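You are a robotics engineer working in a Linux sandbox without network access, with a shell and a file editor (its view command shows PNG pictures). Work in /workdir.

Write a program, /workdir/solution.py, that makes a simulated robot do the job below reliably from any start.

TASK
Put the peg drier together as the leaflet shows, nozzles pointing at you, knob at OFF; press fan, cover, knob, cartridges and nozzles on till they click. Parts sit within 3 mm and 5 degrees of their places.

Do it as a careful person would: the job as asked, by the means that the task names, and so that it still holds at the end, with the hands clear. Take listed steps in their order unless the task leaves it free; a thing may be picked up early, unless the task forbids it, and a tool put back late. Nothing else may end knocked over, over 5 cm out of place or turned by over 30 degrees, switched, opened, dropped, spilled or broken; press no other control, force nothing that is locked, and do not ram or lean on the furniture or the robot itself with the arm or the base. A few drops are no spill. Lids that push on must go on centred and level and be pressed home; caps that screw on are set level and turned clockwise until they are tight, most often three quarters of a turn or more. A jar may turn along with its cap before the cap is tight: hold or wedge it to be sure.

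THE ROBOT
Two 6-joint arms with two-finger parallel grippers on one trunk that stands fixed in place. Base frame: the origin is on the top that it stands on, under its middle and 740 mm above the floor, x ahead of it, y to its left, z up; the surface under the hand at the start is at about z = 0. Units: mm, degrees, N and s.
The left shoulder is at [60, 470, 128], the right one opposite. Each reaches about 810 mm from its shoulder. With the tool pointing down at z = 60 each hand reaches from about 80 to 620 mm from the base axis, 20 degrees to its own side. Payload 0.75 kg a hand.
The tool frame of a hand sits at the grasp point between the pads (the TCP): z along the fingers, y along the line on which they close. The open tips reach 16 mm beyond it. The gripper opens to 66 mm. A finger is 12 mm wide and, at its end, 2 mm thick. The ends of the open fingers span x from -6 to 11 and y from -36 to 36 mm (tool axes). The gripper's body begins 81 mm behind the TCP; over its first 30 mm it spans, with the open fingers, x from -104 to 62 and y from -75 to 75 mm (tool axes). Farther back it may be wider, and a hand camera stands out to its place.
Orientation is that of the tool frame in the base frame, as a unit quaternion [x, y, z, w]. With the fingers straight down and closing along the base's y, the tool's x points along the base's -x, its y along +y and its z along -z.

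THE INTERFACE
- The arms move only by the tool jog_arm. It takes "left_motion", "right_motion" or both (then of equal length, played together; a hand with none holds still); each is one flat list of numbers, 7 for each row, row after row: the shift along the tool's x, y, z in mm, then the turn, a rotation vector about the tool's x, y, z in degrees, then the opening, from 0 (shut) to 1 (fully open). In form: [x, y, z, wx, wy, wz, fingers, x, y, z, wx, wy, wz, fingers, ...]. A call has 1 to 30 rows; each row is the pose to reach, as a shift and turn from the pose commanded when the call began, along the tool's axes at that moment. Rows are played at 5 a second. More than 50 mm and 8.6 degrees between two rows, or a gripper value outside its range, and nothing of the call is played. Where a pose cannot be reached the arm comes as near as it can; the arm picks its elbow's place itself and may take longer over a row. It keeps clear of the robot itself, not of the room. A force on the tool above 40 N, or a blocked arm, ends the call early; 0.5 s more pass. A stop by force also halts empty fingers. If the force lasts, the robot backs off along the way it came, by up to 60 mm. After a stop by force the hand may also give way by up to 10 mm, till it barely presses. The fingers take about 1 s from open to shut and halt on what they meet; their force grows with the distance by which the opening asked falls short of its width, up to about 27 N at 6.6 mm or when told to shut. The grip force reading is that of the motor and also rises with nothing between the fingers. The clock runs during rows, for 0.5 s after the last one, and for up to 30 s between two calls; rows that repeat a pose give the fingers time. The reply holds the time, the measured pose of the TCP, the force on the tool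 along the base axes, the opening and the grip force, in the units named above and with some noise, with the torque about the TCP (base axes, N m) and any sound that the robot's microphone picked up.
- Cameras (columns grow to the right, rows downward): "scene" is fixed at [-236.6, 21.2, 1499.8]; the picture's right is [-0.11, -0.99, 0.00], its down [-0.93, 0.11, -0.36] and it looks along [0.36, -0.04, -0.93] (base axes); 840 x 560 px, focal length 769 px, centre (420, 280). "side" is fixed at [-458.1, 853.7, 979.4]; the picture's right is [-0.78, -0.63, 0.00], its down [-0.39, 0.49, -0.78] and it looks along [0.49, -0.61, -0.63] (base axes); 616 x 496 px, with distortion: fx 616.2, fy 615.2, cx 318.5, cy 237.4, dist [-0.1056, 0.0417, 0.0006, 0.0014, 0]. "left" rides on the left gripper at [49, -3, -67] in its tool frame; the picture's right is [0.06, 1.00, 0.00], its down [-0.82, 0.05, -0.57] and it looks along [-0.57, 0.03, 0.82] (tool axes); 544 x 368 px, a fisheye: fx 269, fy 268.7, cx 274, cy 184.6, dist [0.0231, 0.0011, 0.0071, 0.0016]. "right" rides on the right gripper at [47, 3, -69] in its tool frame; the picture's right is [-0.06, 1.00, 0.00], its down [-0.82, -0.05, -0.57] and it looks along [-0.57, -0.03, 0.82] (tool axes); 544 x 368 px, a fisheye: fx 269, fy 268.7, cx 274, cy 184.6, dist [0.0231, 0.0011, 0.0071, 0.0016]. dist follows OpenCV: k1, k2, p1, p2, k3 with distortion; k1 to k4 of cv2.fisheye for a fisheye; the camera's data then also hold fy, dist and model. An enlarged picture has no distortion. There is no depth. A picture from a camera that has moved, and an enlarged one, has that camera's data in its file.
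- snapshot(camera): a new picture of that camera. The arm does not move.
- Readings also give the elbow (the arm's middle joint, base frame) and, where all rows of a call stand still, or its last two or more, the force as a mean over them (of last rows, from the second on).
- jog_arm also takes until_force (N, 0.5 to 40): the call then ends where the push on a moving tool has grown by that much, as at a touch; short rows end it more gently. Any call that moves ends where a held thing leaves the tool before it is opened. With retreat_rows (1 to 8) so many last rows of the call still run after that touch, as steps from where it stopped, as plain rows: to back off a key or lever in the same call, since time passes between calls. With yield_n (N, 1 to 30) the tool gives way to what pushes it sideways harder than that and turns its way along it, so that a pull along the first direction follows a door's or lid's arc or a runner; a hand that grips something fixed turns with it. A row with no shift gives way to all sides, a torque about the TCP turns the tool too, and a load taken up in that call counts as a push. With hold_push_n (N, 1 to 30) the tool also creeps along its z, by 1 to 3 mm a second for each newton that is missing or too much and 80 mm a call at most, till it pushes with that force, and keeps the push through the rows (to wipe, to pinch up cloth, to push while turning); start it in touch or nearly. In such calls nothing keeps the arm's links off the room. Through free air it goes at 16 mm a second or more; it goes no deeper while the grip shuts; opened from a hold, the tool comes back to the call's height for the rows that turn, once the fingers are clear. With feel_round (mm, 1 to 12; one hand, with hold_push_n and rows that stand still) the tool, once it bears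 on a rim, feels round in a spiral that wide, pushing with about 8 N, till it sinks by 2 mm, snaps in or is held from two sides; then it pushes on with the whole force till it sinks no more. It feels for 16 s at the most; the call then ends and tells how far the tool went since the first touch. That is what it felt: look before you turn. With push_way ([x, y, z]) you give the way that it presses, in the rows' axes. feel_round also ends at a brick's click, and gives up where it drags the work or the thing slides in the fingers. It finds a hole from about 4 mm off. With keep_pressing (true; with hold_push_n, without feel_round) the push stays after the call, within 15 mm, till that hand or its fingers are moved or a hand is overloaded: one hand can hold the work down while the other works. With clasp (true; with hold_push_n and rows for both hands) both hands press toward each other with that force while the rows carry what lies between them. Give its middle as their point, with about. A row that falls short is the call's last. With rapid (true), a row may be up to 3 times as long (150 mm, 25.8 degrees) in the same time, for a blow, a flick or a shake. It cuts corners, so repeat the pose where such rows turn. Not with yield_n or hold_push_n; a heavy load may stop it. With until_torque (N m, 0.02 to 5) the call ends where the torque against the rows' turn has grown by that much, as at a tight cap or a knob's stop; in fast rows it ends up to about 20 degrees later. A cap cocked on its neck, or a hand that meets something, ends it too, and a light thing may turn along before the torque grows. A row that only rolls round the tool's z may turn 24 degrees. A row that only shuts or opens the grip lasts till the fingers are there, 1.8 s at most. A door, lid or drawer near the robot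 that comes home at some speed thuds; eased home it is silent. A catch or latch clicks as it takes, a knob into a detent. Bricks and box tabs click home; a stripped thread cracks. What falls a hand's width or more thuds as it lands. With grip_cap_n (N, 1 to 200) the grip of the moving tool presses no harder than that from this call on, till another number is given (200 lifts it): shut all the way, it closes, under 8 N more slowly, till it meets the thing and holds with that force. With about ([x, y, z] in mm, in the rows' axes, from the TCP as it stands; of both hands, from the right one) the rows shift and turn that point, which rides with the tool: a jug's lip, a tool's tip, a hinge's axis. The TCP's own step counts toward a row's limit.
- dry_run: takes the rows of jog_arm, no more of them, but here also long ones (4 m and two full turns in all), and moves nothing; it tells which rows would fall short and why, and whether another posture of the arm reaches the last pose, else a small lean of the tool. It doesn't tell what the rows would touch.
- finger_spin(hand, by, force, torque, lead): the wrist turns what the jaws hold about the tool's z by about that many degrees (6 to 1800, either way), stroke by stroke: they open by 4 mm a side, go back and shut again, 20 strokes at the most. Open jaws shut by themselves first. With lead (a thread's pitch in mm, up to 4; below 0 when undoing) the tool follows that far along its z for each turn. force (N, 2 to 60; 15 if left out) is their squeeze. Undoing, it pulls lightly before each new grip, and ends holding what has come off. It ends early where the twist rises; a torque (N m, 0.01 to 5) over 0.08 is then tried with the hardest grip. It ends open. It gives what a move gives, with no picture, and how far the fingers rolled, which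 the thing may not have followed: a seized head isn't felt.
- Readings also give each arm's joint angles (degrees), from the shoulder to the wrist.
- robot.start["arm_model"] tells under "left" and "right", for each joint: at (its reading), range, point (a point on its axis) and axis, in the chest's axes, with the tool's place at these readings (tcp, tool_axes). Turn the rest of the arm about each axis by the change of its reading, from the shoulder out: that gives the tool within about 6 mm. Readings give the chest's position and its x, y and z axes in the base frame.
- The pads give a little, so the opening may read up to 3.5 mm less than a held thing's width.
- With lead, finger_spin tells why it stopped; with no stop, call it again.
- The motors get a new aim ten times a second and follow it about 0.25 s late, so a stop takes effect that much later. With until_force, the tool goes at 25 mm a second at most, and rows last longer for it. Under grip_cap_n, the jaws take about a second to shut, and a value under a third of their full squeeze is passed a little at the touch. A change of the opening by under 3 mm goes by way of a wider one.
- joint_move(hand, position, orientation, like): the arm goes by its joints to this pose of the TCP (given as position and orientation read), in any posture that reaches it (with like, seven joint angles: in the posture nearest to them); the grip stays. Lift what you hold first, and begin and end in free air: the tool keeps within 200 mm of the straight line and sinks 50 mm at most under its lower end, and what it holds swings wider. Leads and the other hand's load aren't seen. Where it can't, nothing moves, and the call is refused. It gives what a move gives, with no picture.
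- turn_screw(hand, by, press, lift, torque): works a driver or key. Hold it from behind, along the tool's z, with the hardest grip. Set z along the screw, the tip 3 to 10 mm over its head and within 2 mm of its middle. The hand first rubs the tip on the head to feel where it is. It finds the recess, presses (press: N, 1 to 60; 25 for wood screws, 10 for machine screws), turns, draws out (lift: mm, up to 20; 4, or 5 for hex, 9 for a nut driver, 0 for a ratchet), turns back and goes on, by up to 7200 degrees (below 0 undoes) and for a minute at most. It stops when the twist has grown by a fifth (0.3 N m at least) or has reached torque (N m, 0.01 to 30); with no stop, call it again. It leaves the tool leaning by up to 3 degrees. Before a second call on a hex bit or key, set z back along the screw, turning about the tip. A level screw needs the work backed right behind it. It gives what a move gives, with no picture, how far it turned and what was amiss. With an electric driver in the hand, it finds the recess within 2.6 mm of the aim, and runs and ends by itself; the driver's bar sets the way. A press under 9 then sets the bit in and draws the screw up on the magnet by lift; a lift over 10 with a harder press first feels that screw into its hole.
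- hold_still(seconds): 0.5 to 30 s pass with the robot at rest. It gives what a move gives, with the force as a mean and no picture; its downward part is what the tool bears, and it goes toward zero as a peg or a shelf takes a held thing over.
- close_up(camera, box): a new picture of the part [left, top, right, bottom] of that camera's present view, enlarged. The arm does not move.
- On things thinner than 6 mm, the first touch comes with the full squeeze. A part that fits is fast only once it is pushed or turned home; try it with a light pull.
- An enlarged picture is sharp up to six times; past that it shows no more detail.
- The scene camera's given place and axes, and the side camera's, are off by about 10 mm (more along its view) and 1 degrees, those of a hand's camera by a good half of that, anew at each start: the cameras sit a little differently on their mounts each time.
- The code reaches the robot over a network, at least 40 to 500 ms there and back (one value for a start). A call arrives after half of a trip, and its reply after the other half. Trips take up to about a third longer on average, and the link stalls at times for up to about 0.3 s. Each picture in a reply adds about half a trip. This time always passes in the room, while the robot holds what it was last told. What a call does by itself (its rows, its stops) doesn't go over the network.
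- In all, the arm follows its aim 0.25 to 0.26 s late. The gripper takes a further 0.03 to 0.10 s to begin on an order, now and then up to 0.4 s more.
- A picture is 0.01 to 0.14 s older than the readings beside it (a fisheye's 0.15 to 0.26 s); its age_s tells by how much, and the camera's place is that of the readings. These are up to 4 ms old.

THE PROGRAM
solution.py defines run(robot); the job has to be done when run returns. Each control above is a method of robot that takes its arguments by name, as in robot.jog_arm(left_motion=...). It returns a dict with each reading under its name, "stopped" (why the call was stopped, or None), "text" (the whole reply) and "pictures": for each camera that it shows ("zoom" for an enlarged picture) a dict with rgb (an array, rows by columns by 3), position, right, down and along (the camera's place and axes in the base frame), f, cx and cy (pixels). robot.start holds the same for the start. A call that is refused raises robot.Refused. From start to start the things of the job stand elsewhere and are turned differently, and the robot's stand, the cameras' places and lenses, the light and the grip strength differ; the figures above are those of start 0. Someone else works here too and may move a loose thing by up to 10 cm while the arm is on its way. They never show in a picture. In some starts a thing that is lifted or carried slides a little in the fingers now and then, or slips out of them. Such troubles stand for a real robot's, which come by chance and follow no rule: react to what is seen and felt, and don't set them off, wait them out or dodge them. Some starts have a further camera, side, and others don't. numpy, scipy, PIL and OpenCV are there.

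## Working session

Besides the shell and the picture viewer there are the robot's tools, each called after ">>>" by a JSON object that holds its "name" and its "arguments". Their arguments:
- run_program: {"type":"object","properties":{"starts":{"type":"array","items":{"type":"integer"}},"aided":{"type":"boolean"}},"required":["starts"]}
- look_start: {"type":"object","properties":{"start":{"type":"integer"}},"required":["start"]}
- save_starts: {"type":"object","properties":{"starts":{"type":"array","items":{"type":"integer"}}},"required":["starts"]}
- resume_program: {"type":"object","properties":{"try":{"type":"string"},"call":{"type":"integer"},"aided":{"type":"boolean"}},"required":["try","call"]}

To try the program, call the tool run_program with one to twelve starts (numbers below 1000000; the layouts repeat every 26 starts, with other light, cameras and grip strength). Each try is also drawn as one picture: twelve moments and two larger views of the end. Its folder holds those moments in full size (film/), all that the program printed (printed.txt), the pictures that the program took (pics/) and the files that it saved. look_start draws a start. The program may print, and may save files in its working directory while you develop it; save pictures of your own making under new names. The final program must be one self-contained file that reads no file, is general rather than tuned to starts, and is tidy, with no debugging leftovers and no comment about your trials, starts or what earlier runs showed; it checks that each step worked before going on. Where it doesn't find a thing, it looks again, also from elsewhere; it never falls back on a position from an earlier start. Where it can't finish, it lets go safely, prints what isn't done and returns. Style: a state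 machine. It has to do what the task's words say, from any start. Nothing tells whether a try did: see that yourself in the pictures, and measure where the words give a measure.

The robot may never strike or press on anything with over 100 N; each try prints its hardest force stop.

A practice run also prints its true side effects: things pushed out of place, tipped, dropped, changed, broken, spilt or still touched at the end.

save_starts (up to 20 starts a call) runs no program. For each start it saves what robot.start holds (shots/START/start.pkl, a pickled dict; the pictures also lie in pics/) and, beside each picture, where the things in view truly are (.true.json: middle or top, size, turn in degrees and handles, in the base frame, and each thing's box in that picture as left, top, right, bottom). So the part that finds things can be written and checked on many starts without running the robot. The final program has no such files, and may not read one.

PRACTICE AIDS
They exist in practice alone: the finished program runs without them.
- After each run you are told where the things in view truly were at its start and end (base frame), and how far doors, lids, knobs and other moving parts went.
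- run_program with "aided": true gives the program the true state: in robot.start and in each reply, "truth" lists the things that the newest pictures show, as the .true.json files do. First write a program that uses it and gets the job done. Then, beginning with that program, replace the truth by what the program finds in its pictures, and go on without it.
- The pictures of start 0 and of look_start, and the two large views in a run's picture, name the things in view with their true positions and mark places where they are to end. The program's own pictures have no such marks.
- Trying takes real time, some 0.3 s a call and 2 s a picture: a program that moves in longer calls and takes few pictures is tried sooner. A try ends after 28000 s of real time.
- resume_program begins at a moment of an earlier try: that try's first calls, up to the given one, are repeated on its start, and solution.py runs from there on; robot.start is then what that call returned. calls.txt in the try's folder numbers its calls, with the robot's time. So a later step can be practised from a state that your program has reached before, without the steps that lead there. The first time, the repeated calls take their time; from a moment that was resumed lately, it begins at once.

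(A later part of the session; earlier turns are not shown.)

```bash
cd /workdir && cat src/e_survey.py src/g_calibration.py
```

```text
# ---------------------------------------------------------------- finding things

TRUNK = [lathe((30, 0), (30, 620)), block((-200, 60), (-105, 105), (590, 760))]
FEET = [lathe((58, 0), (58, 30))] + [
    solid.at(shift(x, y)) for x, y, _ in SHOULDERS.values()
    for solid in (lathe((105, 0), (105, 22)), lathe((80, 0), (80, 175)), block((-200, 0), (-50, 50), (0, 75)))]
GUARDS = [lathe((112, 0), (113, 88)).at(shift(x, y)) for x, y, _ in SHOULDERS.values()]
FLOOR = block((-900, 1500), (-1200, 1500), (-60, -2))
WALLS = [block((400, 900), (-1200, 1500), (0, 1500)), block((-1200, 900), (-1000, -600), (0, 1500)),
         block((-900, 900), (640, 1500), (0, 300))]
CLUTTER = block((-300, 900), (-900, 1500), (-60, 170))
RACK_SIDE = np.array([400, -320, 0.0])
LEAST_MERIT = 0.45
CAUTION = 0.15


def find_fixture(view, model, place, yaws, radius):
    """The pose of a large thing that stands within a radius of the place, turned by one of the angles."""
    coarse = view.part(np.array([(0, 0), view.size]), 0, 1 / 3)
    guesses = search(view, model, shift(*place) @ turn(Z, yaws), radius, view.screens)[:4]
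    fits = [fit([coarse], model, guess, [10, 10, 0.3, 0.2, 0.2, 2], 8, tries=2) for guess in guesses]
    pose, agreement = max(fits, key=lambda found: found[1] * len(match_edges(coarse, model, found[0], 1.0)))
    if agreement < 0.35:
        raise Setback(f"the {model.name} was not found")
    return level(pose, place[Z])


def find_base(view):
    """The base's pose as the view shows it; the white labels round the knob's pin tell its front."""
    guess = find_fixture(view, BASE, (320, 0, DECK), np.arange(0, 180, 3.0), 300)
    spots = np.vstack([LABELS + step for step in product(range(-6, 7, 2), range(-4, 5, 2), [0])])
    guess = max(guess @ turn(Z, np.array([0, 180])),
                key=lambda pose: sample(view.channel("bright"), view.pixels(carry(pose, spots))[None]).mean())
    return fit([view], BASE, guess, [10, 10, 20, 0.3, 0.3, 3], 4)[0]


def clues(view, shade):
    """The pixels that may belong to a part which shows in this shade."""
    if shade in HUES:
        return view.channel(shade) > 0.15
    slope = norm(np.dstack(np.gradient(view.channel("bright"))))
    return cv2.morphologyEx(np.uint8(slope > 0.03), cv2.MORPH_CLOSE, np.ones((9, 9))) & view.known > 0


def likeness(view, thing):
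    """How far the picture shows a part's outline, and its colour within, from 0 to 1."""
    points = outline(view, thing.model, thing.pose)[0]
    inside = view.silhouette(thing.solids()) & (view.known > 0)
    if not (len(points) and inside.any()):
        return 0.0
    shown = np.mean(view.shows(points) & ~view.hidden(points, view.screens, 1.5))
    if thing.model.shade in HUES:
        coloured = clues(view, thing.model.shade)[inside]
    else:
        coloured = (view.rgb[inside].mean(1) > 0.6) == (thing.model is TUBE)
    return np.sqrt(shown) * min(1.0, coloured.mean() / 0.6)


def play_of(thing, rise=1.5):
    """How far a resting part may be off a guess, along and about upright axes."""
    if thing.upright:
        return [8, 8, rise, 0.4, 0.4, 10 if thing.model.period else 0.1]
    return [8, 8, rise, 4, 4, 10]


def squared(model, pose):
    """The pose of a round part that lies or leans, spun so that its y axis is level."""
    if model.period or tilt_of(pose) < 10:
        return pose
    return pose @ turn(Z, np.degrees(np.arctan2(-pose[Z, Y], -pose[Z, X])))


class World:
    """What stands where."""

    def __init__(self):
        self.table, self.leaflet, self.rack, self.base = (Thing(model, None) for model in (TABLE, LEAFLET, RACK, BASE))
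        self.steps, self.loose, self.refuted, self.in_hand = leaflet_steps(), [], [], None
        self.seats, self.caution = [seat for step in self.steps for seat in step], CAUTION

    def at_seat(self, seat):
        return Thing(seat.model, self.base.pose @ seat.pose)

    @property
    def seated(self):
        return [self.at_seat(seat) for seat in self.seats if seat.filled]

    def beside(self, pose):
        """The solids of the parts that are seated elsewhere than over this pose."""
        return solids_of(thing for thing in self.seated if norm((thing.middle - place_of(pose))[:2]) > 55)

    def missing(self, model):
        wanted = sum(seat.model is model and not seat.filled for seat in self.seats)
        return wanted - sum(thing.model is model for thing in filter(None, [*self.loose, self.in_hand]))

    @property
    def complete(self):
        return all(self.missing(model) <= 0 for model in HOLDS)

    def forget(self, thing):
        self.loose.remove(thing)
        self.refuted.append(thing)

    def doubt(self, *models):
        """Forgets the loose parts of these kinds or on the base, and those of their colours, which may be mixed up."""
        doubted = [thing for thing in self.loose if thing.model in models or self.floor_at(thing.middle) >= DECK]
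        shades = {model.shade for model in models} | {thing.model.shade for thing in doubted}
        self.refuted += doubted
        self.loose = [thing for thing in self.loose if thing.model.shade not in shades]

    def walls(self):
        return [wall.at(self.table.pose) for wall in WALLS]

    def fixtures(self):
        return self.walls() + TRUNK + FEET + solids_of([self.leaflet, self.rack])

    def things(self, without=()):
        return solids_of(thing for thing in [self.base] + self.loose + self.seated if thing not in without)

    def obstacles(self, without=()):
        """All that an arm must keep clear of; the robot refuses to take a hand into the guards round its feet."""
        return [FLOOR] + GUARDS + self.fixtures() + self.things(without)

    def find_room(self, view):
        """Finds the leaflet, and the table, which the walls adjoin."""
        arms = view.screens
        self.leaflet.pose = find_fixture(view, LEAFLET, (520, 0, 0), np.arange(-120, -59, 2.0), 200)
        view.screens = arms + self.leaflet.solids() + FEET
        self.table.pose = find_fixture(view, TABLE, (320, -20, 0), np.arange(-3, 3.1, 0.5), 80)
        view.screens = arms

    def find_rack(self, view):
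        self.rack.pose = find_fixture(view, RACK, RACK_SIDE, np.arange(0, 360, 4.0), 200)

    def follow_base(self, view):
        """Finds the base anew unless it still stands where it stood."""
        pose, agreement = self.fit_base(view, self.base.pose)
        if agreement < 0.85:
            found = level(find_base(view), DECK)
            if self.seated and found[:3, X] @ self.base.pose[:3, X] < 0:
                found = found @ turn(Z, 180)
            pose, agreement = best_of([(pose, agreement), self.fit_base(view, found)])
        if norm(motion_of(inv(self.base.pose) @ pose)) > 3:
            self.base.pose = level(pose, DECK)

    def fit_base(self, view, guess):
        arms = view.screens
        view.screens = arms + solids_of(Thing(seat.model, guess @ seat.pose) for seat in self.seats if seat.filled)
        found = fit([view], BASE, guess, [5, 5, 0.3, 0.1, 0.1, 2], 5)
        view.screens = arms
        return found

    def review(self, view):
        """Keeps the loose parts that the view hides, and those that it shows where a hand's camera saw them."""
        arms, kept = view.screens, []
        for thing in self.loose:
            view.screens = arms + TRUNK + self.leaflet.solids() + FEET + self.things([thing, self.base])
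            near = view.part(view.pixels(thing.corners).clip(0, view.size), 30)
            points = carry(thing.pose, thing.model.beads[:, :3])
            pose, agreement = fit([near], thing.model, thing.pose, [4, 4, 0.3, 0.3, 0.3, 2], 6)
            hidden = np.mean(near.hidden(points, near.screens, 10) | ~near.shows(points)) > 0.5
            if hidden or thing.examined and agreement * likeness(near, Thing(thing.model, pose)) > 0.4:
                kept.append(thing)
        self.loose, view.screens = kept, arms

    def floor_at(self, place, model=None):
        """The height of what a part would stand on there; tubes stand in the holes of the rack's ledge."""
        trays = solids_of(thing for thing in self.seated if thing.model is TRAY)
        tops = [solid for solid in self.rack.solids()[:1 if model is TUBE else 2] + self.base.solids()[:1] + trays
                if solid.heights(np.append(place[:2], solid.high[Z] - 3)).max() < 0]
        return max([solid.high[Z] for solid in tops], default=0.0)

    def onto_floor(self, view, model, pose):
        """The pose slid along the line of sight till the part rests on what is under it."""
        middle, corners = carry(pose, [model.middle])[0], carry(pose, model.corners)
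        lowest = corners[:, Z].min()
        foot = corners[corners[:, Z] < lowest + 3].mean(0)
        for floor in (DECK + TRAY.height, DECK, 32, 8, 0):
            slide = view.point_at(view.pixels(middle), floor + middle[Z] - lowest) - middle
            if floor == 0 or abs(self.floor_at(foot + slide, model) - floor) < 3:
                return shift(*slide) @ pose

    def explanations(self, view, model, pixel, blanks):
        """Yields the ways in which a part of this kind could rest at the pixel, each after its merit."""
        for index, rest in enumerate(model.rests):
            turns = turn(Z, np.arange(0, 360 if index else model.period + 1e-6, np.clip(500 / model.radius, 6, 15)))
            place = view.point_at(pixel, carry(rest, [model.middle])[0, Z])
            for guess in search(view, model, shift(*place[:2]) @ turns @ rest, model.radius + 8, blanks)[:3]:
                thing = Thing(model, search(view, model, self.onto_floor(view, model, guess)[None], 12, blanks)[0])
                near = view.part(view.pixels(thing.corners).clip(0, view.size), 30, 0.75)
                thing.pose, agreement = fit([near], model, thing.pose, play_of(thing, 6), 3, tries=2)
                merit = agreement * likeness(near, thing) * (1 if index == 0 else 0.9 if model.height > 35 else 0.6)
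                thing.pose = squared(model, self.onto_floor(view, model, thing.pose))
                doubts = sum(other.model is model and norm(other.middle - thing.middle) < 12 for other in self.refuted)
                yield merit * (1 - 1.7 * self.caution) ** doubts, thing

    def best_explanation(self, view, model, pixel, blanks):
        """Marks the merit down for look-alikes: straight edges pass for a lying tube, the empty well for a filter."""
        merit, thing = max(self.explanations(view, model, pixel, blanks), key=itemgetter(0))
        in_well = norm(carry(inv(self.base.pose), [thing.middle])[0, :2] - WELL) < 25 and not self.seats[0].filled
        suspicion = 1 + 3 * in_well if model is FILTER else model is TUBE and not thing.upright
        return merit - self.caution * suspicion, thing

    def find_parts(self, view):
        """Looks for the parts that are not yet accounted for, and adds them to the loose ones."""
        room = view.silhouette([block((-390, 390), (-588, 588), (-1, 0)).at(self.table.pose)])
        rounds = [("teal", True), ("green", True), ("red", True), ("orange", True), ("any", False), ("any", True)]
        for shade, anywhere in rounds:
            wanted = [model for model in HOLDS if model.shade == shade for _ in range(self.missing(model))]
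            backdrop = self.leaflet.solids() + view.screens + FEET * (shade == "any")
            backdrop += [] if anywhere else solids_of([self.base, self.rack])
            finds = self.patches(view, wanted, clues(view, shade) & room, backdrop) if wanted else []
            merits = np.array([[find[model][0] for model in wanted] for find in finds]).reshape(len(finds), len(wanted))
            for row, column in zip(*linear_sum_assignment(merits, maximize=True)):
                if merits[row, column] > LEAST_MERIT:
                    self.loose.append(finds[row][wanted[column]][1])

    def patches(self, view, wanted, mask, backdrop):
        """For each patch of the mask that may be one of the wanted parts, its best explanation as each kind."""
        scale, arms = view.scale_at(view.point_at(view.size / 2, 0)), view.screens
        known = solids_of(self.loose + [thing for thing in self.seated if thing.model is not TRAY or TRAY in wanted])
        mask, finds, sure = mask & ~view.silhouette(backdrop + known, 5 / scale), [], 0
        for _ in range(16):
            _, density, _, pixel = cv2.minMaxLoc(cv2.blur(np.float32(mask), (int(16 / scale) | 1,) * 2))
            if density < 0.3 or sure == len(wanted):
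                break
            view.screens = arms + known
            find = {model: self.best_explanation(view, model, pixel, known) for model in dict.fromkeys(wanted)}
            merit, thing = max(find.values(), key=itemgetter(0))
            if merit > LEAST_MERIT:
                finds, known, sure = finds + [find], known + thing.solids(), sure + (merit > 0.6)
                mask &= ~view.silhouette(thing.solids(), 6 / scale)
            else:
                mask &= cv2.circle(np.ones(mask.shape, np.uint8), pixel, int(22 / scale), 0, -1) > 0
        view.screens = arms
        return finds


# ---------------------------------------------------------------- calibration against the base

BASE_SPREAD = [40, 40, 6]
OFFSET_SPREAD = [2, 2, 2, 3, 3, 3]
MOUNT_SPREAD = [5, 5, 7, 0.6, 0.6, 0.6]
FOOT_SPREAD = [4, 4, 2, 0.3, 0.3, 0.01]


def calibration_postures(arm, target, solids, count=7):
    """Postures that see the target and differ from one another as much as they can."""
    options = np.vstack([viewpoints(arm, target, distance, solids, 29)[0] for distance in (260, 320)])
    options = options[(slack(options) > 12) & (np.abs(options[:, 3]) < 70)]
    if len(options) < count:
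        raise Setback(f"the {arm.side} arm cannot look at the base")
    chosen = [np.median(options, 0)]
    for _ in range(count):
        chosen += [options[norm((options[:, None] - np.array(chosen)) * [2, 2, 1, 1, 1.5, 0.5]).min(1).argmax()]]
    return sorted(chosen[1:], key=lambda joints: joints[5])


@dataclass
class Sighting:
    """A hand camera's view of the base, with the arm's joint readings and the base's pose in the camera's frame."""
    arm: Arm
    readings: np.ndarray
    view: View
    pose: np.ndarray = None
    agreement: float = 0.0

    def measure(self, base, radius):
        """Seeks the base near where it is expected; it may be off by a shift, or by a swing of the camera."""
        arm, view, turns = self.arm, self.view, turn(Z, np.arange(-12, 13, 2.0))
        expected = view.pose @ inv(arm.tool_at(self.readings + arm.offsets) @ arm.camera) @ base.pose
        shifted = search(view, BASE, expected @ turns, radius)[0]
        swing = np.degrees(np.cross(unit(place_of(expected) - view.eye), unit(place_of(shifted) - view.eye)))
        swung = shift(*view.eye) @ pose_of(np.append(np.zeros(3), swing)) @ shift(*-view.eye) @ expected
        for guess in (expected, search(view, BASE, swung @ turns, 20)[0], shifted):
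            if self.agreement < 0.9:
                pose, agreement = fit([view], BASE, guess, [20, 20, 20, 5, 5, 5], 10, tries=8)
                self.pose, self.agreement = best_of([(self.pose, self.agreement), (inv(view.pose) @ pose, agreement)])


def adjust(sightings, base, least_agreement):
    """Corrects the arms and the base's pose till the clear sightings agree; gives each arm's misfits in mm."""
    start, seen = base.pose, {}
    for sighting in sightings:
        if sighting.agreement > least_agreement:
            seen.setdefault(sighting.arm, []).append((sighting.readings, sighting.pose))

    def misfits(values):
        base.pose, errors = start @ shift(*values[:2]) @ turn(Z, values[2]), []
        for arm, (offsets, mount, foot) in zip(seen, values[3:].reshape(-1, 3, 6)):
            arm.offsets, arm.mount, arm.foot = offsets, pose_of(mount), arm.nominal @ pose_of(foot)
            joints, poses = map(np.array, zip(*seen[arm]))
            errors += [motion_of(inv(base.pose) @ arm.tool_at(joints + offsets) @ arm.camera @ poses)]
        return [error * [1, 1, 1, 3.5, 3.5, 3.5] for error in errors]

    if not seen:
        return []
    spread = np.array(BASE_SPREAD + (OFFSET_SPREAD + MOUNT_SPREAD + FOOT_SPREAD) * len(seen))
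    best = least_squares(lambda values: np.append(np.vstack(misfits(values)) / 0.35, values / spread),
                         np.zeros(len(spread)), loss="soft_l1", x_scale=spread, max_nfev=25)
    return [norm(errors) for errors in misfits(best.x)]


def reconcile(sightings, base):
    """Measures the sightings again with what all of them tell; gives whether they agree for both arms."""
    for _ in range(3):
        for sighting in sightings:
            sighting.measure(base, 50)
        misfits = adjust(sightings, base, 0.6)
        if sum(len(each) >= 5 for each in misfits) == 2 and np.sort(np.concatenate(misfits))[-2] < 5:
            return True
    return False
```

```bash
cd /workdir && sed -n 1,300p src/h_job.py
```

```text
# ---------------------------------------------------------------- the job

UP = np.array([0, 0, 1.0])
MOST_SETBACKS = 40
MOST_MOVES = 90
MOST_STROKES = 8
MOST_CORRECTIONS = 2


class State(Enum):
    CALIBRATE = auto()
    SURVEY = auto()
    SEARCH = auto()
    PLAN = auto()
    TURN_BASE = auto()
    EXAMINE = auto()
    APPROACH = auto()
    DRAG = auto()
    PICK = auto()
    SET_DOWN = auto()
    LINE_UP = auto()
    ENTER = auto()
    PRESS = auto()
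    CHECK = auto()
    CORRECT = auto()
    RECOVER = auto()
    INSPECT = auto()
    GIVE_UP = auto()
    DONE = auto()


def halo(points, border):
    """The points, pushed out from their middle by a border."""
    return points + border * unit(points - (points.min(0) + points.max(0)) / 2)


def likeliest_offset(misses):
    """Where an opening most likely lies, given the offsets at which a part stood on its rim."""
    grid = np.array(list(product(np.arange(-3.6, 3.7, 0.3), repeat=2)))
    belief = np.exp(-norm(grid) / 1.1)
    for miss in misses:
        belief *= 1 - 0.92 * np.exp(-(norm(grid - miss) / 0.9) ** 4)
    return grid[(np.exp(-(norm(grid[:, None] - grid) / 0.8) ** 2) @ belief).argmax()]


class Job:
    """The state machine: each state is the method of its name, and gives the next state."""

    def __init__(self, robot):
        self.robot, self.world = robot, World()
        self.arms = [Arm(robot, side) for side in SHOULDERS]
        self.planner = Planner(self.world, self.arms)
        self.rough_room = TRUNK + [CLUTTER]
        self.scene_error, self.dazzled = np.eye(4), white_of(robot.start["pictures"]["scene"]).max() > 225
        self.calibrated, self.troubles = False, (Setback, robot.Refused, ValueError)
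        self.move, self.stroke, self.goal, self.misses = NO_MOVE, None, None, []
        self.setbacks = self.moves = self.strokes = self.searches = self.line_ups = self.checks = 0

    def run(self):
        state = State.CALIBRATE
        while state is not State.DONE:
            try:
                state = getattr(self, state.name.lower())()
            except self.troubles as trouble:
                print(f"{state.name}: {trouble}")
                self.blame(state)
                state = State.RECOVER if self.setbacks < MOST_SETBACKS else State.GIVE_UP

    def blame(self, state):
        """Counts a setback, and makes the planner shun the pose of the hand at which it came."""
        self.setbacks += 1
        if state in (State.APPROACH, State.DRAG, State.PICK):
            self.planner.failures.append((self.move.arm, self.move.tool))
        elif state in (State.SET_DOWN, State.LINE_UP, State.ENTER, State.PRESS, State.CHECK, State.CORRECT):
            self.planner.failures.append((self.move.arm, self.tool_for(0)))

    # -------- moving and looking

    def obstacles(self, arm):
        others = [solid for other in self.arms if other is not arm for solid in other.solids()]
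        return (self.rough_room or self.world.obstacles()) + others

    def travel(self, arm, joints):
        arm.travel(joints, self.obstacles(arm))

    def stow(self, but=None):
        for arm in sorted(self.arms, key=lambda arm: -arm.tool[Z, 3]):
            if arm is not but and np.abs(arm.joints - STOWED).max() > 5:
                self.travel(arm, STOWED)

    def overview(self, swung=None):
        """A view from the scene camera, with the arms stowed or with one swung in to show what it hid."""
        self.stow(but=swung)
        if swung:
            self.travel(swung, SWUNG_IN[swung.side])
        view = scene_view(self.robot)
        view.pose, view.screens = self.scene_error @ view.pose, [solid for arm in self.arms for solid in arm.solids()]
        return view

    def hand_view(self, place):
        """A wide view of a place on the table from the nearest hand that can be brought over it, if any."""
        for arm in sorted(self.arms, key=lambda arm: norm(place_of(arm.foot) - place)):
            self.stow(but=arm)
            postures, leans = viewpoints(arm, place, 400 - 40 * (self.searches % 3), self.obstacles(arm))
            if len(postures):
                self.travel(arm, postures[(leans + 0.1 * norm(postures - arm.joints)).argmin()])
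                return arm.look(place + ring(230))
        return None

    def further_views(self):
        """Yields views from above with each arm swung in, then from the hands' cameras all over the table."""
        world, eye = self.world, self.robot.start["pictures"]["scene"]["position"]
        if not self.dazzled:
            yield from map(self.overview, sorted(self.arms, key=lambda arm: norm(place_of(arm.foot) - eye)))
        grid = [np.array([x, y, 0.0]) for y in (-420, -140, 140, 420) for x in (130, 380, 590)]
        places = [thing.middle for thing in world.refuted[-1:]] + [place_of(world.base.pose)] + grid
        yield from filter(None, map(self.hand_view, places))

    def look(self, arm, points, subject):
        """A picture from the hand's camera, in which all things but the subject may block the sight."""
        view = arm.look(points)
        view.screens += self.world.things([subject])
        if arm.held and arm.held is not subject:
            view.screens += arm.carried.solids()
        return view

    def sight(self, arm, thing):
        """Measures a resting part with the hand's camera; forgets it if it is not there."""
        view, model = self.look(arm, halo(thing.corners, 22), thing), thing.model
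        guesses = [thing.pose]
        if view.pose[Z, Z] < -0.4:
            turns = turn(Z, np.arange(-16, 17, 8.0) if model.period or not thing.upright else [0])
            guesses += search(view, model, shift(*thing.middle) @ turns @ shift(*-thing.middle) @ thing.pose, 20)[:1]
        pose, agreement = best_of(fit([view], model, guess, play_of(thing), 4, tries=6) for guess in guesses)
        if agreement < 0.7:
            crooked = fit([view], model, pose, [8, 8, 6, 6, 6, 10], 8, tries=10)
            pose, agreement = crooked if crooked[1] > 0.85 else (pose, agreement)
        if agreement < 0.55 or likeness(view, Thing(model, pose)) < 0.4:
            self.world.forget(thing)
            raise Setback(f"the {model.name} is not where it was")
        thing.pose, thing.examined = pose, True

    def measure_held(self, arm):
        """Measures how the part sits between the fingers, searching widely if it has slid."""
        model = arm.held.model
        if arm.opening < HOLDS[model].widths.min() - 8:
            raise Setback(f"the {model.name} slipped out")
        agreement = self.fit_held(arm, 10, [(0, 0)], [1.5, 2, 1.5, 0.5, 1.2, 0.8], 4)
        if agreement < 0.8:
            grasp, slips = arm.grasp, product(range(-36, 37, 9), np.array([0, -0.1, 0.1, -0.2, 0.2]) * model.height)
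            self.fit_held(arm, 35, slips, [6, 2, 6, 1, 8, 6], 8)
            better = self.fit_held(arm, 10, [(0, 0)], [3, 2, 3, 0.5, 3, 2], 4)
            arm.grasp, agreement = best_of([(grasp, agreement + 0.08), (arm.grasp, better)])
        if agreement < 0.55:
            raise Setback(f"the {model.name} does not show in the hand")

    def fit_held(self, arm, border, slips, spread, reach):
        """Fits the held part to a new picture, starting from each slip: a turn in the pads and a slide along it."""
        view = arm.look(halo(arm.carried.corners, border))
        pad = arm.tool @ shift(z=PAD)
        guesses = [pad @ turn(Y, angle) @ inv(pad) @ arm.carried.pose @ shift(z=slide) for angle, slide in slips]
        pose, agreement = best_of(fit([view], arm.held.model, guess, spread, reach, pad, 1 + 5 // len(guesses))
                                  for guess in guesses)
        arm.grasp = inv(arm.tool) @ pose
        return agreement

    def measure_base(self, arm, point):
        """The base's pose as the hand's camera sees it round a point."""
        base, pivot = self.world.base, shift(point[X], point[Y], DECK)
        view = self.look(arm, np.vstack([carry(pivot, ring(115)), point + ring(40)]), base)
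        pose, agreement = fit([view], BASE, base.pose, [3, 3, 0.4, 0.2, 0.2, 0.8], 4, pivot)
        if agreement < 0.75:
            pose, agreement = best_of([(pose, agreement + 0.1),
                                       fit([view], BASE, base.pose, [15, 15, 0.4, 0.2, 0.2, 5], 14, pivot, 15)])
        if agreement < 0.65:
            raise Setback("the base is not where it was")
        if agreement > 0.85 or norm(motion_of(inv(base.pose) @ pose) * [1, 1, 0, 0, 0, 2]) > 4:
            base.pose = level(pose, DECK)
        return pose

    def measure_seat(self, arm, seat):
        """The base's pose, bent so that the seat's opening lies where the hand's camera sees it."""
        world = self.world
        spot = world.base.pose @ shift(*place_of(seat.pose)[:2])
        mouth = shift(z=seat.pose[Z, 3] + seat.entry) @ spot
        if seat.model not in (TUBE, NOZZLE):
            return self.measure_base(arm, place_of(mouth))
        model, guess, tilt = (COLLAR, spot, 0.1) if seat.model is TUBE else (TUBE, shift(z=-20) @ spot, 0.6)
        view = arm.look(carry(mouth, np.vstack([ring(40, 10), ring(40, -30)])))
        view.screens += arm.carried.solids() + world.beside(spot)
        pose, agreement = fit([view], model, guess, [4, 4, 0.3, tilt, tilt, 0.1], 6, mouth, 12)
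        if agreement < 0.55:
            raise Setback(f"the seat for the {seat.model.name} is not where it was")
        return pose @ inv(guess) @ world.base.pose

    def askew(self, degrees):
        """Whether the base's front looks past the robot by more than this."""
        return abs(wrap(yaw_of(self.world.base.pose) - FACING)) > degrees

    def height(self):
        """How far the held part is above its seat."""
        return self.move.arm.carried.pose[Z, 3] - self.goal[Z, 3]

    def offset(self):
        """How far the held part is beside its seat."""
        return (place_of(self.move.arm.carried.pose) - place_of(self.goal))[:2]

    def tool_for(self, height, offset=(0, 0)):
        """The tool's pose that holds the part so far above and beside its goal."""
        return shift(*offset, height) @ self.goal @ inv(self.move.arm.grasp)

    def touch_down(self, arm, height):
        """Lowers the held part in small steps till it bears on something near this height, or is well past it."""
        stalls = 0
        while self.height() > height - 5 and stalls < np.clip(2 + (self.height() - height) // 2, 2, 4):
            before = self.height()
            arm.lower(1.5)
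            stalls = stalls + 1 if before - self.height() < 0.5 else 0

    def take(self):
        """Moves the open hand onto the part and shuts it."""
        arm, thing, choice, hold, tool = attrgetter("arm", "thing", "choice", "hold", "tool")(self.move)
        arm.line(tool @ shift(z=-36), 10)
        arm.home_in(tool @ shift(z=-16), PAD_POINT, tool[:3, Z], 1.0)
        arm.ease(tool @ shift(z=-8), PAD_POINT)
        arm.ease(tool, PAD_POINT)
        arm.set_grip(0)
        if abs(arm.opening + 1.5 - hold.widths[choice[1]]) > 4:
            thing.examined = False
            raise Setback(f"the fingers did not shut on the {thing.model.name}")
        pad = shift(z=PAD)
        slip = motion_of(inv(arm.tool @ pad) @ tool @ pad) * [1, 0, 1, 0, 1, np.isfinite(hold.widths).all()]
        arm.grasp = pad @ pose_of(slip) @ inv(pad) @ inv(hold.grasps[choice])
        arm.held = self.world.in_hand = thing
        self.world.loose.remove(thing)

    def let_go(self, arm, pose):
        """Opens the hand while it bears down lightly, and draws it back from the part, which stays at the pose."""
        thing, hold = arm.held, HOLDS[arm.held.model]
        arm.press(arm.tool, place_of(arm.grasp), 3)
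        arm.set_grip(hold.opening)
        self.drop_claim(arm)
        thing.pose = pose
        self.world.loose.append(thing)
        arm.line(arm.tool @ shift(z=-hold.back), 9, 0.3)

    def drop_claim(self, arm):
        arm.held, self.world.in_hand = None, None

    # -------- states: finding out

    def calibrate(self):
        """Finds the base, and corrects both arms and the scene camera by looking at it."""
        world, sightings = self.world, []
        for arm in self.arms:
            arm.take_command()
        view = self.overview()
        seen = find_base(view)
        world.base.pose = level(seen, DECK)
        world.find_room(view)
        self.rough_room = TRUNK + [CLUTTER] + [solid.grown(25) for solid in world.walls() + world.leaflet.solids()]
        for arm in self.arms:
            self.stow(but=arm)
            for joints in calibration_postures(arm, place_of(world.base.pose), self.obstacles(arm)):
                self.travel(arm, joints)
                close = arm.look(world.base.corners)
                sightings += [Sighting(arm, arm.joints - arm.offsets, close)]
                sightings[-1].measure(world.base, 80)
                adjust(sightings, world.base, 0.75)
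        if not reconcile(sightings, world.base):
            raise Setback("the sightings of the base do not agree")
        self.scene_error = world.base.pose @ inv(seen) @ self.scene_error
        self.calibrated = True
        return State.SURVEY

    def survey(self):
        """Finds everything from above; a dazzled scene camera leaves the rack and the parts to the hands' cameras."""
        world, view = self.world, self.overview()
        world.follow_base(view)
        if self.rough_room:
            world.find_room(view)
            world.find_rack(self.dazzled and self.hand_view(RACK_SIDE) or view)
        for arm in self.arms:
            arm.bounds = world.walls() + TRUNK + world.leaflet.solids()
        if not self.dazzled:
            world.review(view)
            world.find_parts(view)
        return State.SEARCH

    def search(self):
        """Looks from elsewhere for the parts that are missing; it takes weaker signs after each search in vain."""
        world, views = self.world, self.further_views()
        self.rough_room = world.obstacles() + [CLUTTER]
        while not world.complete and (view := next(views, None)):
            world.find_parts(view)
        self.searches = 0 if world.complete else self.searches + 1
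        world.caution, self.rough_room = CAUTION / (1 + self.searches ** 2), None
        return State.PLAN
```

```bash
cd /workdir && sed -n 300,600p src/h_job.py
```

```text
        return State.PLAN

    def plan(self):
        """Chooses what to do next."""
        world = self.world
        self.moves, self.line_ups, self.checks, self.misses = self.moves + 1, 0, 0, []
        step = next((step for step in world.steps if not all(seat.filled for seat in step)), None)
        if self.moves > MOST_MOVES:
            return State.GIVE_UP
        if world.in_hand:
            self.move = self.planner.put_away(self.move)
            return State.GIVE_UP if self.move is NO_MOVE else State.SET_DOWN
        collars_free = not any(thing.model is TRAY for thing in world.seated)
        if self.askew(8 if self.strokes and not world.seated else 20) and collars_free and self.strokes < MOST_STROKES:
            move, self.stroke = self.planner.next_for_base()
            if self.stroke:
                return State.TURN_BASE
            if move is NO_MOVE:
                self.strokes += 3
                world.doubt()
                raise Setback("there is no way to turn the base")
        elif step is None:
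            return State.INSPECT
        else:
            move = self.planner.next_move(step)
        if move is NO_MOVE:
            self.setbacks += MOST_SETBACKS // 8
            world.doubt(step[0].model)
            raise Setback(f"no {step[0].model.name} can be brought to its place")
        self.move = move
        self.stow(but=move.arm)
        return State.APPROACH if move.thing.upright or move.thing.examined else State.EXAMINE

    def examine(self):
        """Finds out from two sides how a part lies."""
        arm, thing, views = self.move.arm, self.move.thing, []
        thing.examined = True
        postures = viewpoints(arm, thing.middle, 190 + thing.model.radius, self.obstacles(arm), 15)[0]
        ways, last = unit(place_of(arm.tool_at(postures) @ arm.camera) - thing.middle), UP
        for apart in (0.0, 0.6) if len(postures) else ():
            chosen = (200 * np.abs(norm(ways - last) - apart) + 0.2 * norm(postures - arm.joints)).argmin()
            self.travel(arm, postures[chosen])
            views, last = views + [self.look(arm, thing.middle + ring(thing.model.radius + 45), thing)], ways[chosen]
        if views:
            guesses = [thing] + [guess for view in views for _, guess in
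                                 self.world.explanations(view, thing.model, view.pixels(thing.middle), [])]
            pose, agreement = best_of(fit(views, thing.model, guess.pose, [8, 8, 6, 6, 6, 10], 4, tries=2)
                                      for guess in guesses)
            if agreement * max(likeness(view, Thing(thing.model, pose)) for view in views) < 0.45:
                self.world.forget(thing)
                raise Setback(f"the {thing.model.name} is not where it was")
            thing.pose = squared(thing.model, pose)
        return State.PLAN

    # -------- states: handling

    def turn_base(self):
        """Grips two opposite collars and takes the base along its path, pulling the harder the more it lags."""
        (path, tools), self.strokes = self.stroke, self.strokes + 1
        self.stow(but=self.arms[0])
        for arm in self.arms:
            arm.grip = COLLAR_OPENING / FULL_OPENING
            self.travel(arm, arm.solve(tools[arm][0]))
            tool = level(self.measure_base(arm, place_of(tools[arm][1])), DECK) @ inv(path[0]) @ tools[arm][1]
            if norm(place_of(tool) - place_of(tools[arm][1])) > 20:
                raise Setback("the base is not where it was")
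            arm.line(shift(z=28) @ tool, 10)
            arm.home_in(shift(z=6) @ tool, PAD_POINT, -UP, 1.0)
            arm.ease(shift(z=3) @ tool, PAD_POINT)
            arm.ease(tool, PAD_POINT)
            arm.set_grip(0)
        grips = {arm: inv(path[0]) @ arm.tool for arm in self.arms}
        pulls = {arm: np.array([0, 0, 2.0]) for arm in self.arms}
        for pose in [*path[1:], path[-1], path[-1]]:
            if any(abs(arm.opening - 32) > 4 for arm in self.arms):
                raise Setback("the fingers are not on the collars")
            jog_together({arm: arm.drag(pose @ grips[arm], pulls[arm]) for arm in self.arms})
            self.world.base.pose = pose
            for arm in self.arms:
                pulls[arm][:2] = 0.8 * pulls[arm][:2] - 0.25 * arm.miss(pose @ grips[arm], PAD_POINT)[:2]
        for arm in self.arms:
            arm.play([arm.command_for(arm.joints, 0)])
        for arm in self.arms:
            arm.set_grip(COLLAR_OPENING)
            arm.line(shift(z=50) @ arm.tool, 8)
        return State.SURVEY

    def approach(self):
        """Brings the open hand before the part and looks at it."""
        move, planned = self.move, self.move.thing.pose
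        move.arm.grip = move.hold.opening / FULL_OPENING
        self.travel(move.arm, move.arm.solve(move.tool @ shift(z=-move.hold.back)))
        self.sight(move.arm, move.thing)
        if norm(motion_of(inv(planned) @ move.thing.pose)) > 12:
            return State.PLAN
        return State.DRAG if move.dragged else State.PICK

    def drag(self):
        """Hooks the fingers into a tray and pulls it clear of what hems it in."""
        arm, thing, tool = self.move.arm, self.move.thing, self.move.tool
        pull = place_of(self.move.goal) - place_of(thing.pose)
        arm.line(tool @ shift(z=-20), 10)
        arm.ease(tool, PAD_POINT)
        arm.line(shift(*pull + HOOK_PLAY * unit(pull)) @ tool, 5)
        thing.pose = self.move.goal
        arm.line(self.move.tool, 8)
        arm.line(self.move.tool @ shift(z=-HOOK.back), 9)
        self.sight(arm, thing)
        return State.PLAN

    def pick(self):
        """Grips the part and lifts it."""
        arm = self.move.arm
        self.take()
        arm.line(shift(z=45) @ arm.tool, 8)
        arm.clicked = False
        return State.LINE_UP if self.move.seat else State.SET_DOWN

    def set_down(self):
        """Stands or lays the held part on the table."""
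        arm, thing, self.goal = self.move.arm, self.move.thing, self.move.goal
        self.travel(arm, arm.solve(self.tool_for(40)))
        with suppress(Setback):
            self.measure_held(arm)
        arm.line(self.tool_for(14), 9)
        arm.ease(self.tool_for(5), place_of(arm.grasp))
        self.touch_down(arm, 0)
        self.let_go(arm, shift(*self.offset()) @ self.goal)
        self.sight(arm, thing)
        return State.PLAN

    def line_up(self):
        """Holds the part beside its seat and measures the one against the other."""
        arm, seat, world = self.move.arm, self.move.seat, self.world
        self.goal, self.line_ups = world.base.pose @ self.move.goal, self.line_ups + 1
        if self.line_ups > 3:
            raise Setback(f"the {seat.model.name} does not go home")
        posture, shown = self.peek(arm, seat)
        self.travel(arm, posture)
        self.measure_held(arm)
        if shown > 0.1:
            self.goal = self.measure_seat(arm, seat) @ self.move.goal
        arm.line(self.tool_for(seat.entry + 22), 10)
        return State.ENTER

    def peek(self, arm, seat):
        """A posture over the seat, so far aside that the camera sees past the part, and the share of it that shows."""
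        offsets = np.vstack([ring(distance, height, 12) for distance in (20, 35, 50, 75, 105) for height in (0, 45)])
        offsets = np.vstack([offsets, np.zeros(3)])
        tools = shift(*offsets.T) @ self.tool_for(seat.entry + 30)
        joints = arm.solve(tools)
        joints, tools, offsets = (each[slack(joints) > -2] for each in (joints, tools, offsets))
        if not len(joints):
            raise Setback(f"the {arm.side} arm cannot reach the seat")
        gaps = arm.gaps(joints, self.obstacles(arm), load=arm.load(), limit=12)
        edges = carry(self.goal, ring(16, seat.entry))
        if seat.model not in (TUBE, NOZZLE):
            edges = carry(self.world.base.pose, BASE.marks["bright"][:, :3])
            edges = edges[norm(edges - place_of(self.goal)).argsort()[:240:4]]
        in_hand = [solid.at(inv(arm.tool)) for solid in arm.fingers() + arm.carried.solids()]
        around = self.world.beside(self.goal)
        shown = np.array([arm.sees(carry(inv(tool), edges), in_hand + [solid.at(inv(tool)) for solid in around]).mean()
                          for tool in tools])
        best = (gaps / 6 + 1.5 * np.sqrt(shown) + 6 * shown.clip(0, 0.2) - norm(offsets) / 120).argmax()
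        return joints[best], shown[best]

    def enter(self):
        """Lowers the part into the seat's opening, trying beside it where it stands on the rim."""
        arm, entry, misses = self.move.arm, self.move.seat.entry, self.misses
        for _ in range(3 + self.line_ups):
            offset = likeliest_offset(misses)
            arm.ease(self.tool_for(entry + 16, offset), place_of(arm.grasp))
            if misses:
                self.measure_held(arm)
            arm.home_in(self.tool_for(entry, offset), place_of(arm.grasp), -UP, 0.35)
            if norm(self.offset() - offset) < 2.2:
                self.touch_down(arm, entry)
                if self.height() < entry - 3 or arm.clicked:
                    return State.PRESS
                misses.append(self.offset())
        arm.line(self.tool_for(entry + 30), 8)
        return State.LINE_UP

    def press(self):
        """Pushes the part down, harder where it does not give, till it clicks or is home."""
        arm, seat, force = self.move.arm, self.move.seat, 0
        offset = self.offset()
        while force < (28 if seat.clicks else 14) and not arm.clicked:
            before = self.height()
            if force:
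                arm.press(self.tool_for(before - 3.5, (offset + self.offset()) / 2), place_of(arm.grasp), force)
            else:
                arm.lower(3.5)
            if before - self.height() < 1:
                if not seat.clicks and force and self.height() < seat.slack:
                    break
                force += 5
        if not arm.clicked and self.height() > seat.slack:
            arm.line(self.tool_for(seat.entry + 30, self.offset()), 6)
            return State.LINE_UP
        return State.CHECK

    def check(self):
        """Lets go of the part and measures how it sits."""
        arm, thing, seat, home = self.move.arm, self.move.thing, self.move.seat, self.goal
        self.checks += 1
        if arm.held:
            self.let_go(arm, home)
        if seat.model in (NOZZLE, FILTER) and self.checks <= MOST_CORRECTIONS:
            self.face(arm, thing)
        view = self.look(arm, halo(thing.corners, 14), thing)
        pose, agreement = best_of(fit([view], seat.model, shift(z=height) @ home, [2, 2, 1, 2, 2, 4], 4, home, 6)
                                  for height in (0, seat.entry))
        thing.pose = pose if agreement > 0.5 else home
        tilt = tilt_of(thing.pose)
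        rise = thing.pose[Z, 3] - home[Z, 3] + 25 * np.radians(tilt)
        shows_home = (agreement > 0.5 or seat.model is FAN) and rise < seat.slack and tilt < 4.5
        if not (arm.clicked or shows_home):
            raise Setback(f"the {seat.model.name} does not sit in its place")
        twist = abs(wrap(yaw_of(thing.pose) - yaw_of(home))) * (seat.model in (KNOB, NOZZLE))
        crooked = max(twist, (tilt - 1.5) * (seat.model is NOZZLE)) > 2.5 + 20 * max(0.9 - agreement, 0)
        if self.checks <= MOST_CORRECTIONS and (crooked or seat.clicks and not arm.clicked):
            return State.CORRECT
        self.world.loose.remove(thing)
        seat.filled, arm.clicked = True, False
        return State.PLAN

    def face(self, arm, thing):
        """Moves the camera if it sees a nozzle from the side or the filter from above, where a turn hardly shows."""
        axis, bound = (X, 0.6) if thing.model is NOZZLE else (Z, 0.8)

        def blindness(tools):
            return np.abs(unit(place_of(tools @ arm.camera) - thing.middle) @ thing.pose[:3, axis]) / (1 - bound)

        if blindness(arm.tool) > bound / (1 - bound):
            postures = viewpoints(arm, thing.middle, 170, self.obstacles(arm), 15)[0]
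            if len(postures):
                costs = 130 * blindness(arm.tool_at(postures)) + norm(postures - arm.joints)
                self.travel(arm, postures[costs.argmin()])

    def correct(self):
        """Grips the seated part again, to set it straight and to press it home."""
        arm = self.move.arm
        self.travel(arm, arm.solve(self.move.tool @ shift(z=-self.move.hold.back)))
        self.take()
        arm.press(self.tool_for(self.height(), self.offset()), place_of(arm.grasp), 5)
        return State.PRESS

    # -------- states: recovering and ending

    def recover(self):
        """Takes each hand back from whatever it touches."""
        for arm in self.arms:
            arm.settle()
            if arm.held and arm.clicked and self.line_ups:
                return State.CHECK
            if arm.held and arm.opening < HOLDS[arm.held.model].widths.min() - 8:
                self.drop_claim(arm)
            if not arm.held and arm.grip == 0:
                arm.set_grip(max(arm.opening + 15, COLLAR_OPENING))
            if not self.rough_room:
                arm.back_off(self.obstacles(arm))
        if self.checks and self.move.arm.clicked:
            return State.CHECK
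        return State.SURVEY if self.calibrated else State.CALIBRATE

    def inspect(self):
        """Takes the hands clear."""
        self.stow()
        print("Not done: turning the drier to the robot" if self.askew(20) else "The drier is put together.")
        return State.DONE

    def give_up(self):
        """Sets down what is held, takes the hands clear and tells what is not done."""
        for action in (self.recover, self.free_hand, self.stow):
            with suppress(*self.troubles):
                action()
        left = [seat.model.name for seat in self.world.seats if not seat.filled]
        print("Not done:", ", ".join(left) or "turning the drier to the robot")
        return State.DONE

    def free_hand(self):
        if self.world.in_hand:
            self.move = self.planner.put_away(self.move)
            if self.move is not NO_MOVE:
                self.set_down()


def run(robot):
    Job(robot).run()
```

```bash
cd /workdir && export OMP_NUM_THREADS=1 && (timeout 500 python dev/fake.py 0 > /tmp/f0.txt 2>&1 & timeout 500 python dev/fake.py 10 > /tmp/f10.txt 2>&1; wait); tail -n 12 /tmp/f0.txt /tmp/f10.txt; sed -n 1,200p dev/fake.py
```

```text
==> /tmp/f0.txt <==
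The drier is put together. calls 773 t=1010 cpu=32 setbacks 0

==> /tmp/f10.txt <==
The drier is put together. calls 928 t=1212 cpu=49 setbacks 0
"""a crude stand-in robot to shake out errors before a real try (kinematics only, blank pictures, surveyed world from dev/worlds)"""
import sys,pickle,json,os,numpy as np
sys.path.insert(0,os.environ.get('SOL','/workdir')); import solution as S
from scipy.spatial.transform import Rotation
class R:
    class Refused(Exception): pass
    def __init__(s,n):
        s.start=pickle.load(open(f'/workdir/shots/{n}/start.pkl','rb'))
        s.a={h:S.Arm(s,h) for h in S.SHOULDERS}; s.p={h:s.a[h].reading for h in s.a}; s.c=dict(s.p); s.o={h:66 for h in s.a}; s.t=0
    def rep(s,text=''):
        r=dict(stopped=None,text=text,time_s=s.t)
        for h in s.p: r.update({h+"_joint angles":[0],h+"_ft_torque":[0,0,0],h+"_gripper_force":0}); r.update({h+'_position':list(s.p[h][:3,3]),h+'_orientation':list(Rotation.from_matrix(s.p[h][:3,:3]).as_quat()),h+'_opening':s.o[h],h+'_ft_force':[0,0,0]})
        return r
    def to(s,h,P):
        s.c[h]=P; f=s.a[h].nominal; q=S.solve(f,s.p[h]); c=S.solve(f,P); g=S.sag_of(c); c=c+g; fr=S.FRICTION+S.FRICTION_PER_LOAD*abs(g); q=np.clip(q,c-fr,c+fr); s.p[h]=S.links(f,q)[2]; assert np.isfinite(q).all()
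        J=getattr(S,'JOB',None)
        if J and J.state in('press','set_down') and J.move.arm.side==h and J.move.arm.held:
            d=(s.p[h]@J.move.arm.grasp)[2,3]-J.goal[2,3]
            if d<0: s.p[h]=S.shift(z=-d)@s.p[h]
    def jog_arm(s,**k):
        J=S.JOB
        for h in s.p:
            if h+'_motion' in k:
                m=np.array(k[h+'_motion']).reshape(-1,7); P=S.pose_of(np.vstack([np.zeros(6),m[:,:6]])); d=S.motion_of(S.inv(P[:-1])@P[1:])
                assert len(m)<=30 and S.norm(d[:,:3]).max()<50 and S.norm(d[:,3:]).max()<8.6,d
                for Q in s.c[h]@P[1:]: s.to(h,Q)
                s.o[h]=m[-1,6]*66 or (S.HOLDS[J.move.thing.model].widths[J.move.choice[1]]-1.5 if J.state!='turn_base' and J.move.arm and J.move.arm.side==h else 32); s.t+=.5+.2*len(m)
        return s.rep('snap' if J.state=='press' and J.move.seat.clicks and J.height()<1 else '')
    def hold_still(s,seconds): s.t+=seconds; return s.rep()
    def joint_move(s,hand,position,orientation,like=None):
        P=S.shift(*position); P[:3,:3]=Rotation.from_quat(orientation).as_matrix(); s.to(hand,P); s.t+=.8; return s.rep()
    def close_up(s,camera,box):
        s.t+=1
        if camera=='scene': return dict(text='',pictures=dict(zoom=s.start['pictures']['scene']))
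        C=s.p[camera]@s.a[camera].bracket
        return dict(text='',pictures=dict(zoom=dict(rgb=np.full((544,544,3),100,'u1'),f=400,cx=272,cy=272,position=C[:3,3],right=C[:3,0],down=C[:3,1],along=C[:3,2])))
if __name__=='__main__':
    n=int(sys.argv[1]); os.makedirs(f'/tmp/fake/{n}',exist_ok=True); os.chdir(f'/tmp/fake/{n}'); d=pickle.load(open(f'/workdir/dev/worlds/{n%26}.pkl','rb')); M={m.name:m for m in S.HOLDS}
    if n>=26:
        rng=np.random.default_rng(n); w=S.World(); w.table.pose,w.leaflet.pose,w.rack.pose,w.base.pose=d['fix']; w.loose=[S.Thing(M[k],p) for k,p in d['loose']]
        for i in rng.permutation(len(w.loose))[:6]:
            t=w.loose[i]
            if t.corners[:,2].min()>5 or not t.upright: continue
            for _ in range(30):
                a=rng.uniform(0,6.283); P=S.shift(*(rng.uniform(40,100)*np.array([np.cos(a),np.sin(a)])))@t.pose@S.turn(2,rng.uniform(-20,20))
                if t.model.lies and rng.random()<.15: P=S.shift(*P[:2,3])@S.turn(2,rng.uniform(0,360))@t.model.lies[rng.integers(len(t.model.lies))]
                u=S.Thing(t.model,P)
                if u.gap(w.fixtures()+w.things([t]))>5 and (abs(S.carry(S.inv(w.table.pose),u.corners)[:,:2])<(395,595)).all(): t.pose=P; break
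        d['loose']=[(t.model.name,t.pose) for t in w.loose]; pickle.dump(d,open('world.pkl','wb'))
    S.fit=lambda v,m,p,*a,**k:(p,1.0); S.search=lambda v,m,ps,r,b=():[ps[len(ps)//2]]; S.save_view=lambda *a:None; S.likeness=lambda *a:1; S.find_base=lambda v:d['fix'][3]
    def ff(w,v): w.table.pose,w.leaflet.pose,w.rack.pose=d['fix'][:3]
    def fp(w,v):
        if not w.loose and not w.seated and not lost: w.loose=[S.Thing(M[k],p) for k,p in d['loose']]
        w.loose+=lost; lost.clear()
    lost=[]; d0=S.World.doubt
    def doubt(w,*m):
        b=list(w.loose); d0(w,*m); lost.extend(t for t in b if t not in w.loose)
    S.World.doubt=doubt
    S.World.find_room=S.World.find_rack=ff; S.World.find_parts=fp; S.World.review=lambda w,v:None; S.World.explanations=lambda *a:[]
    r=R(n%26); S.run(r)
```

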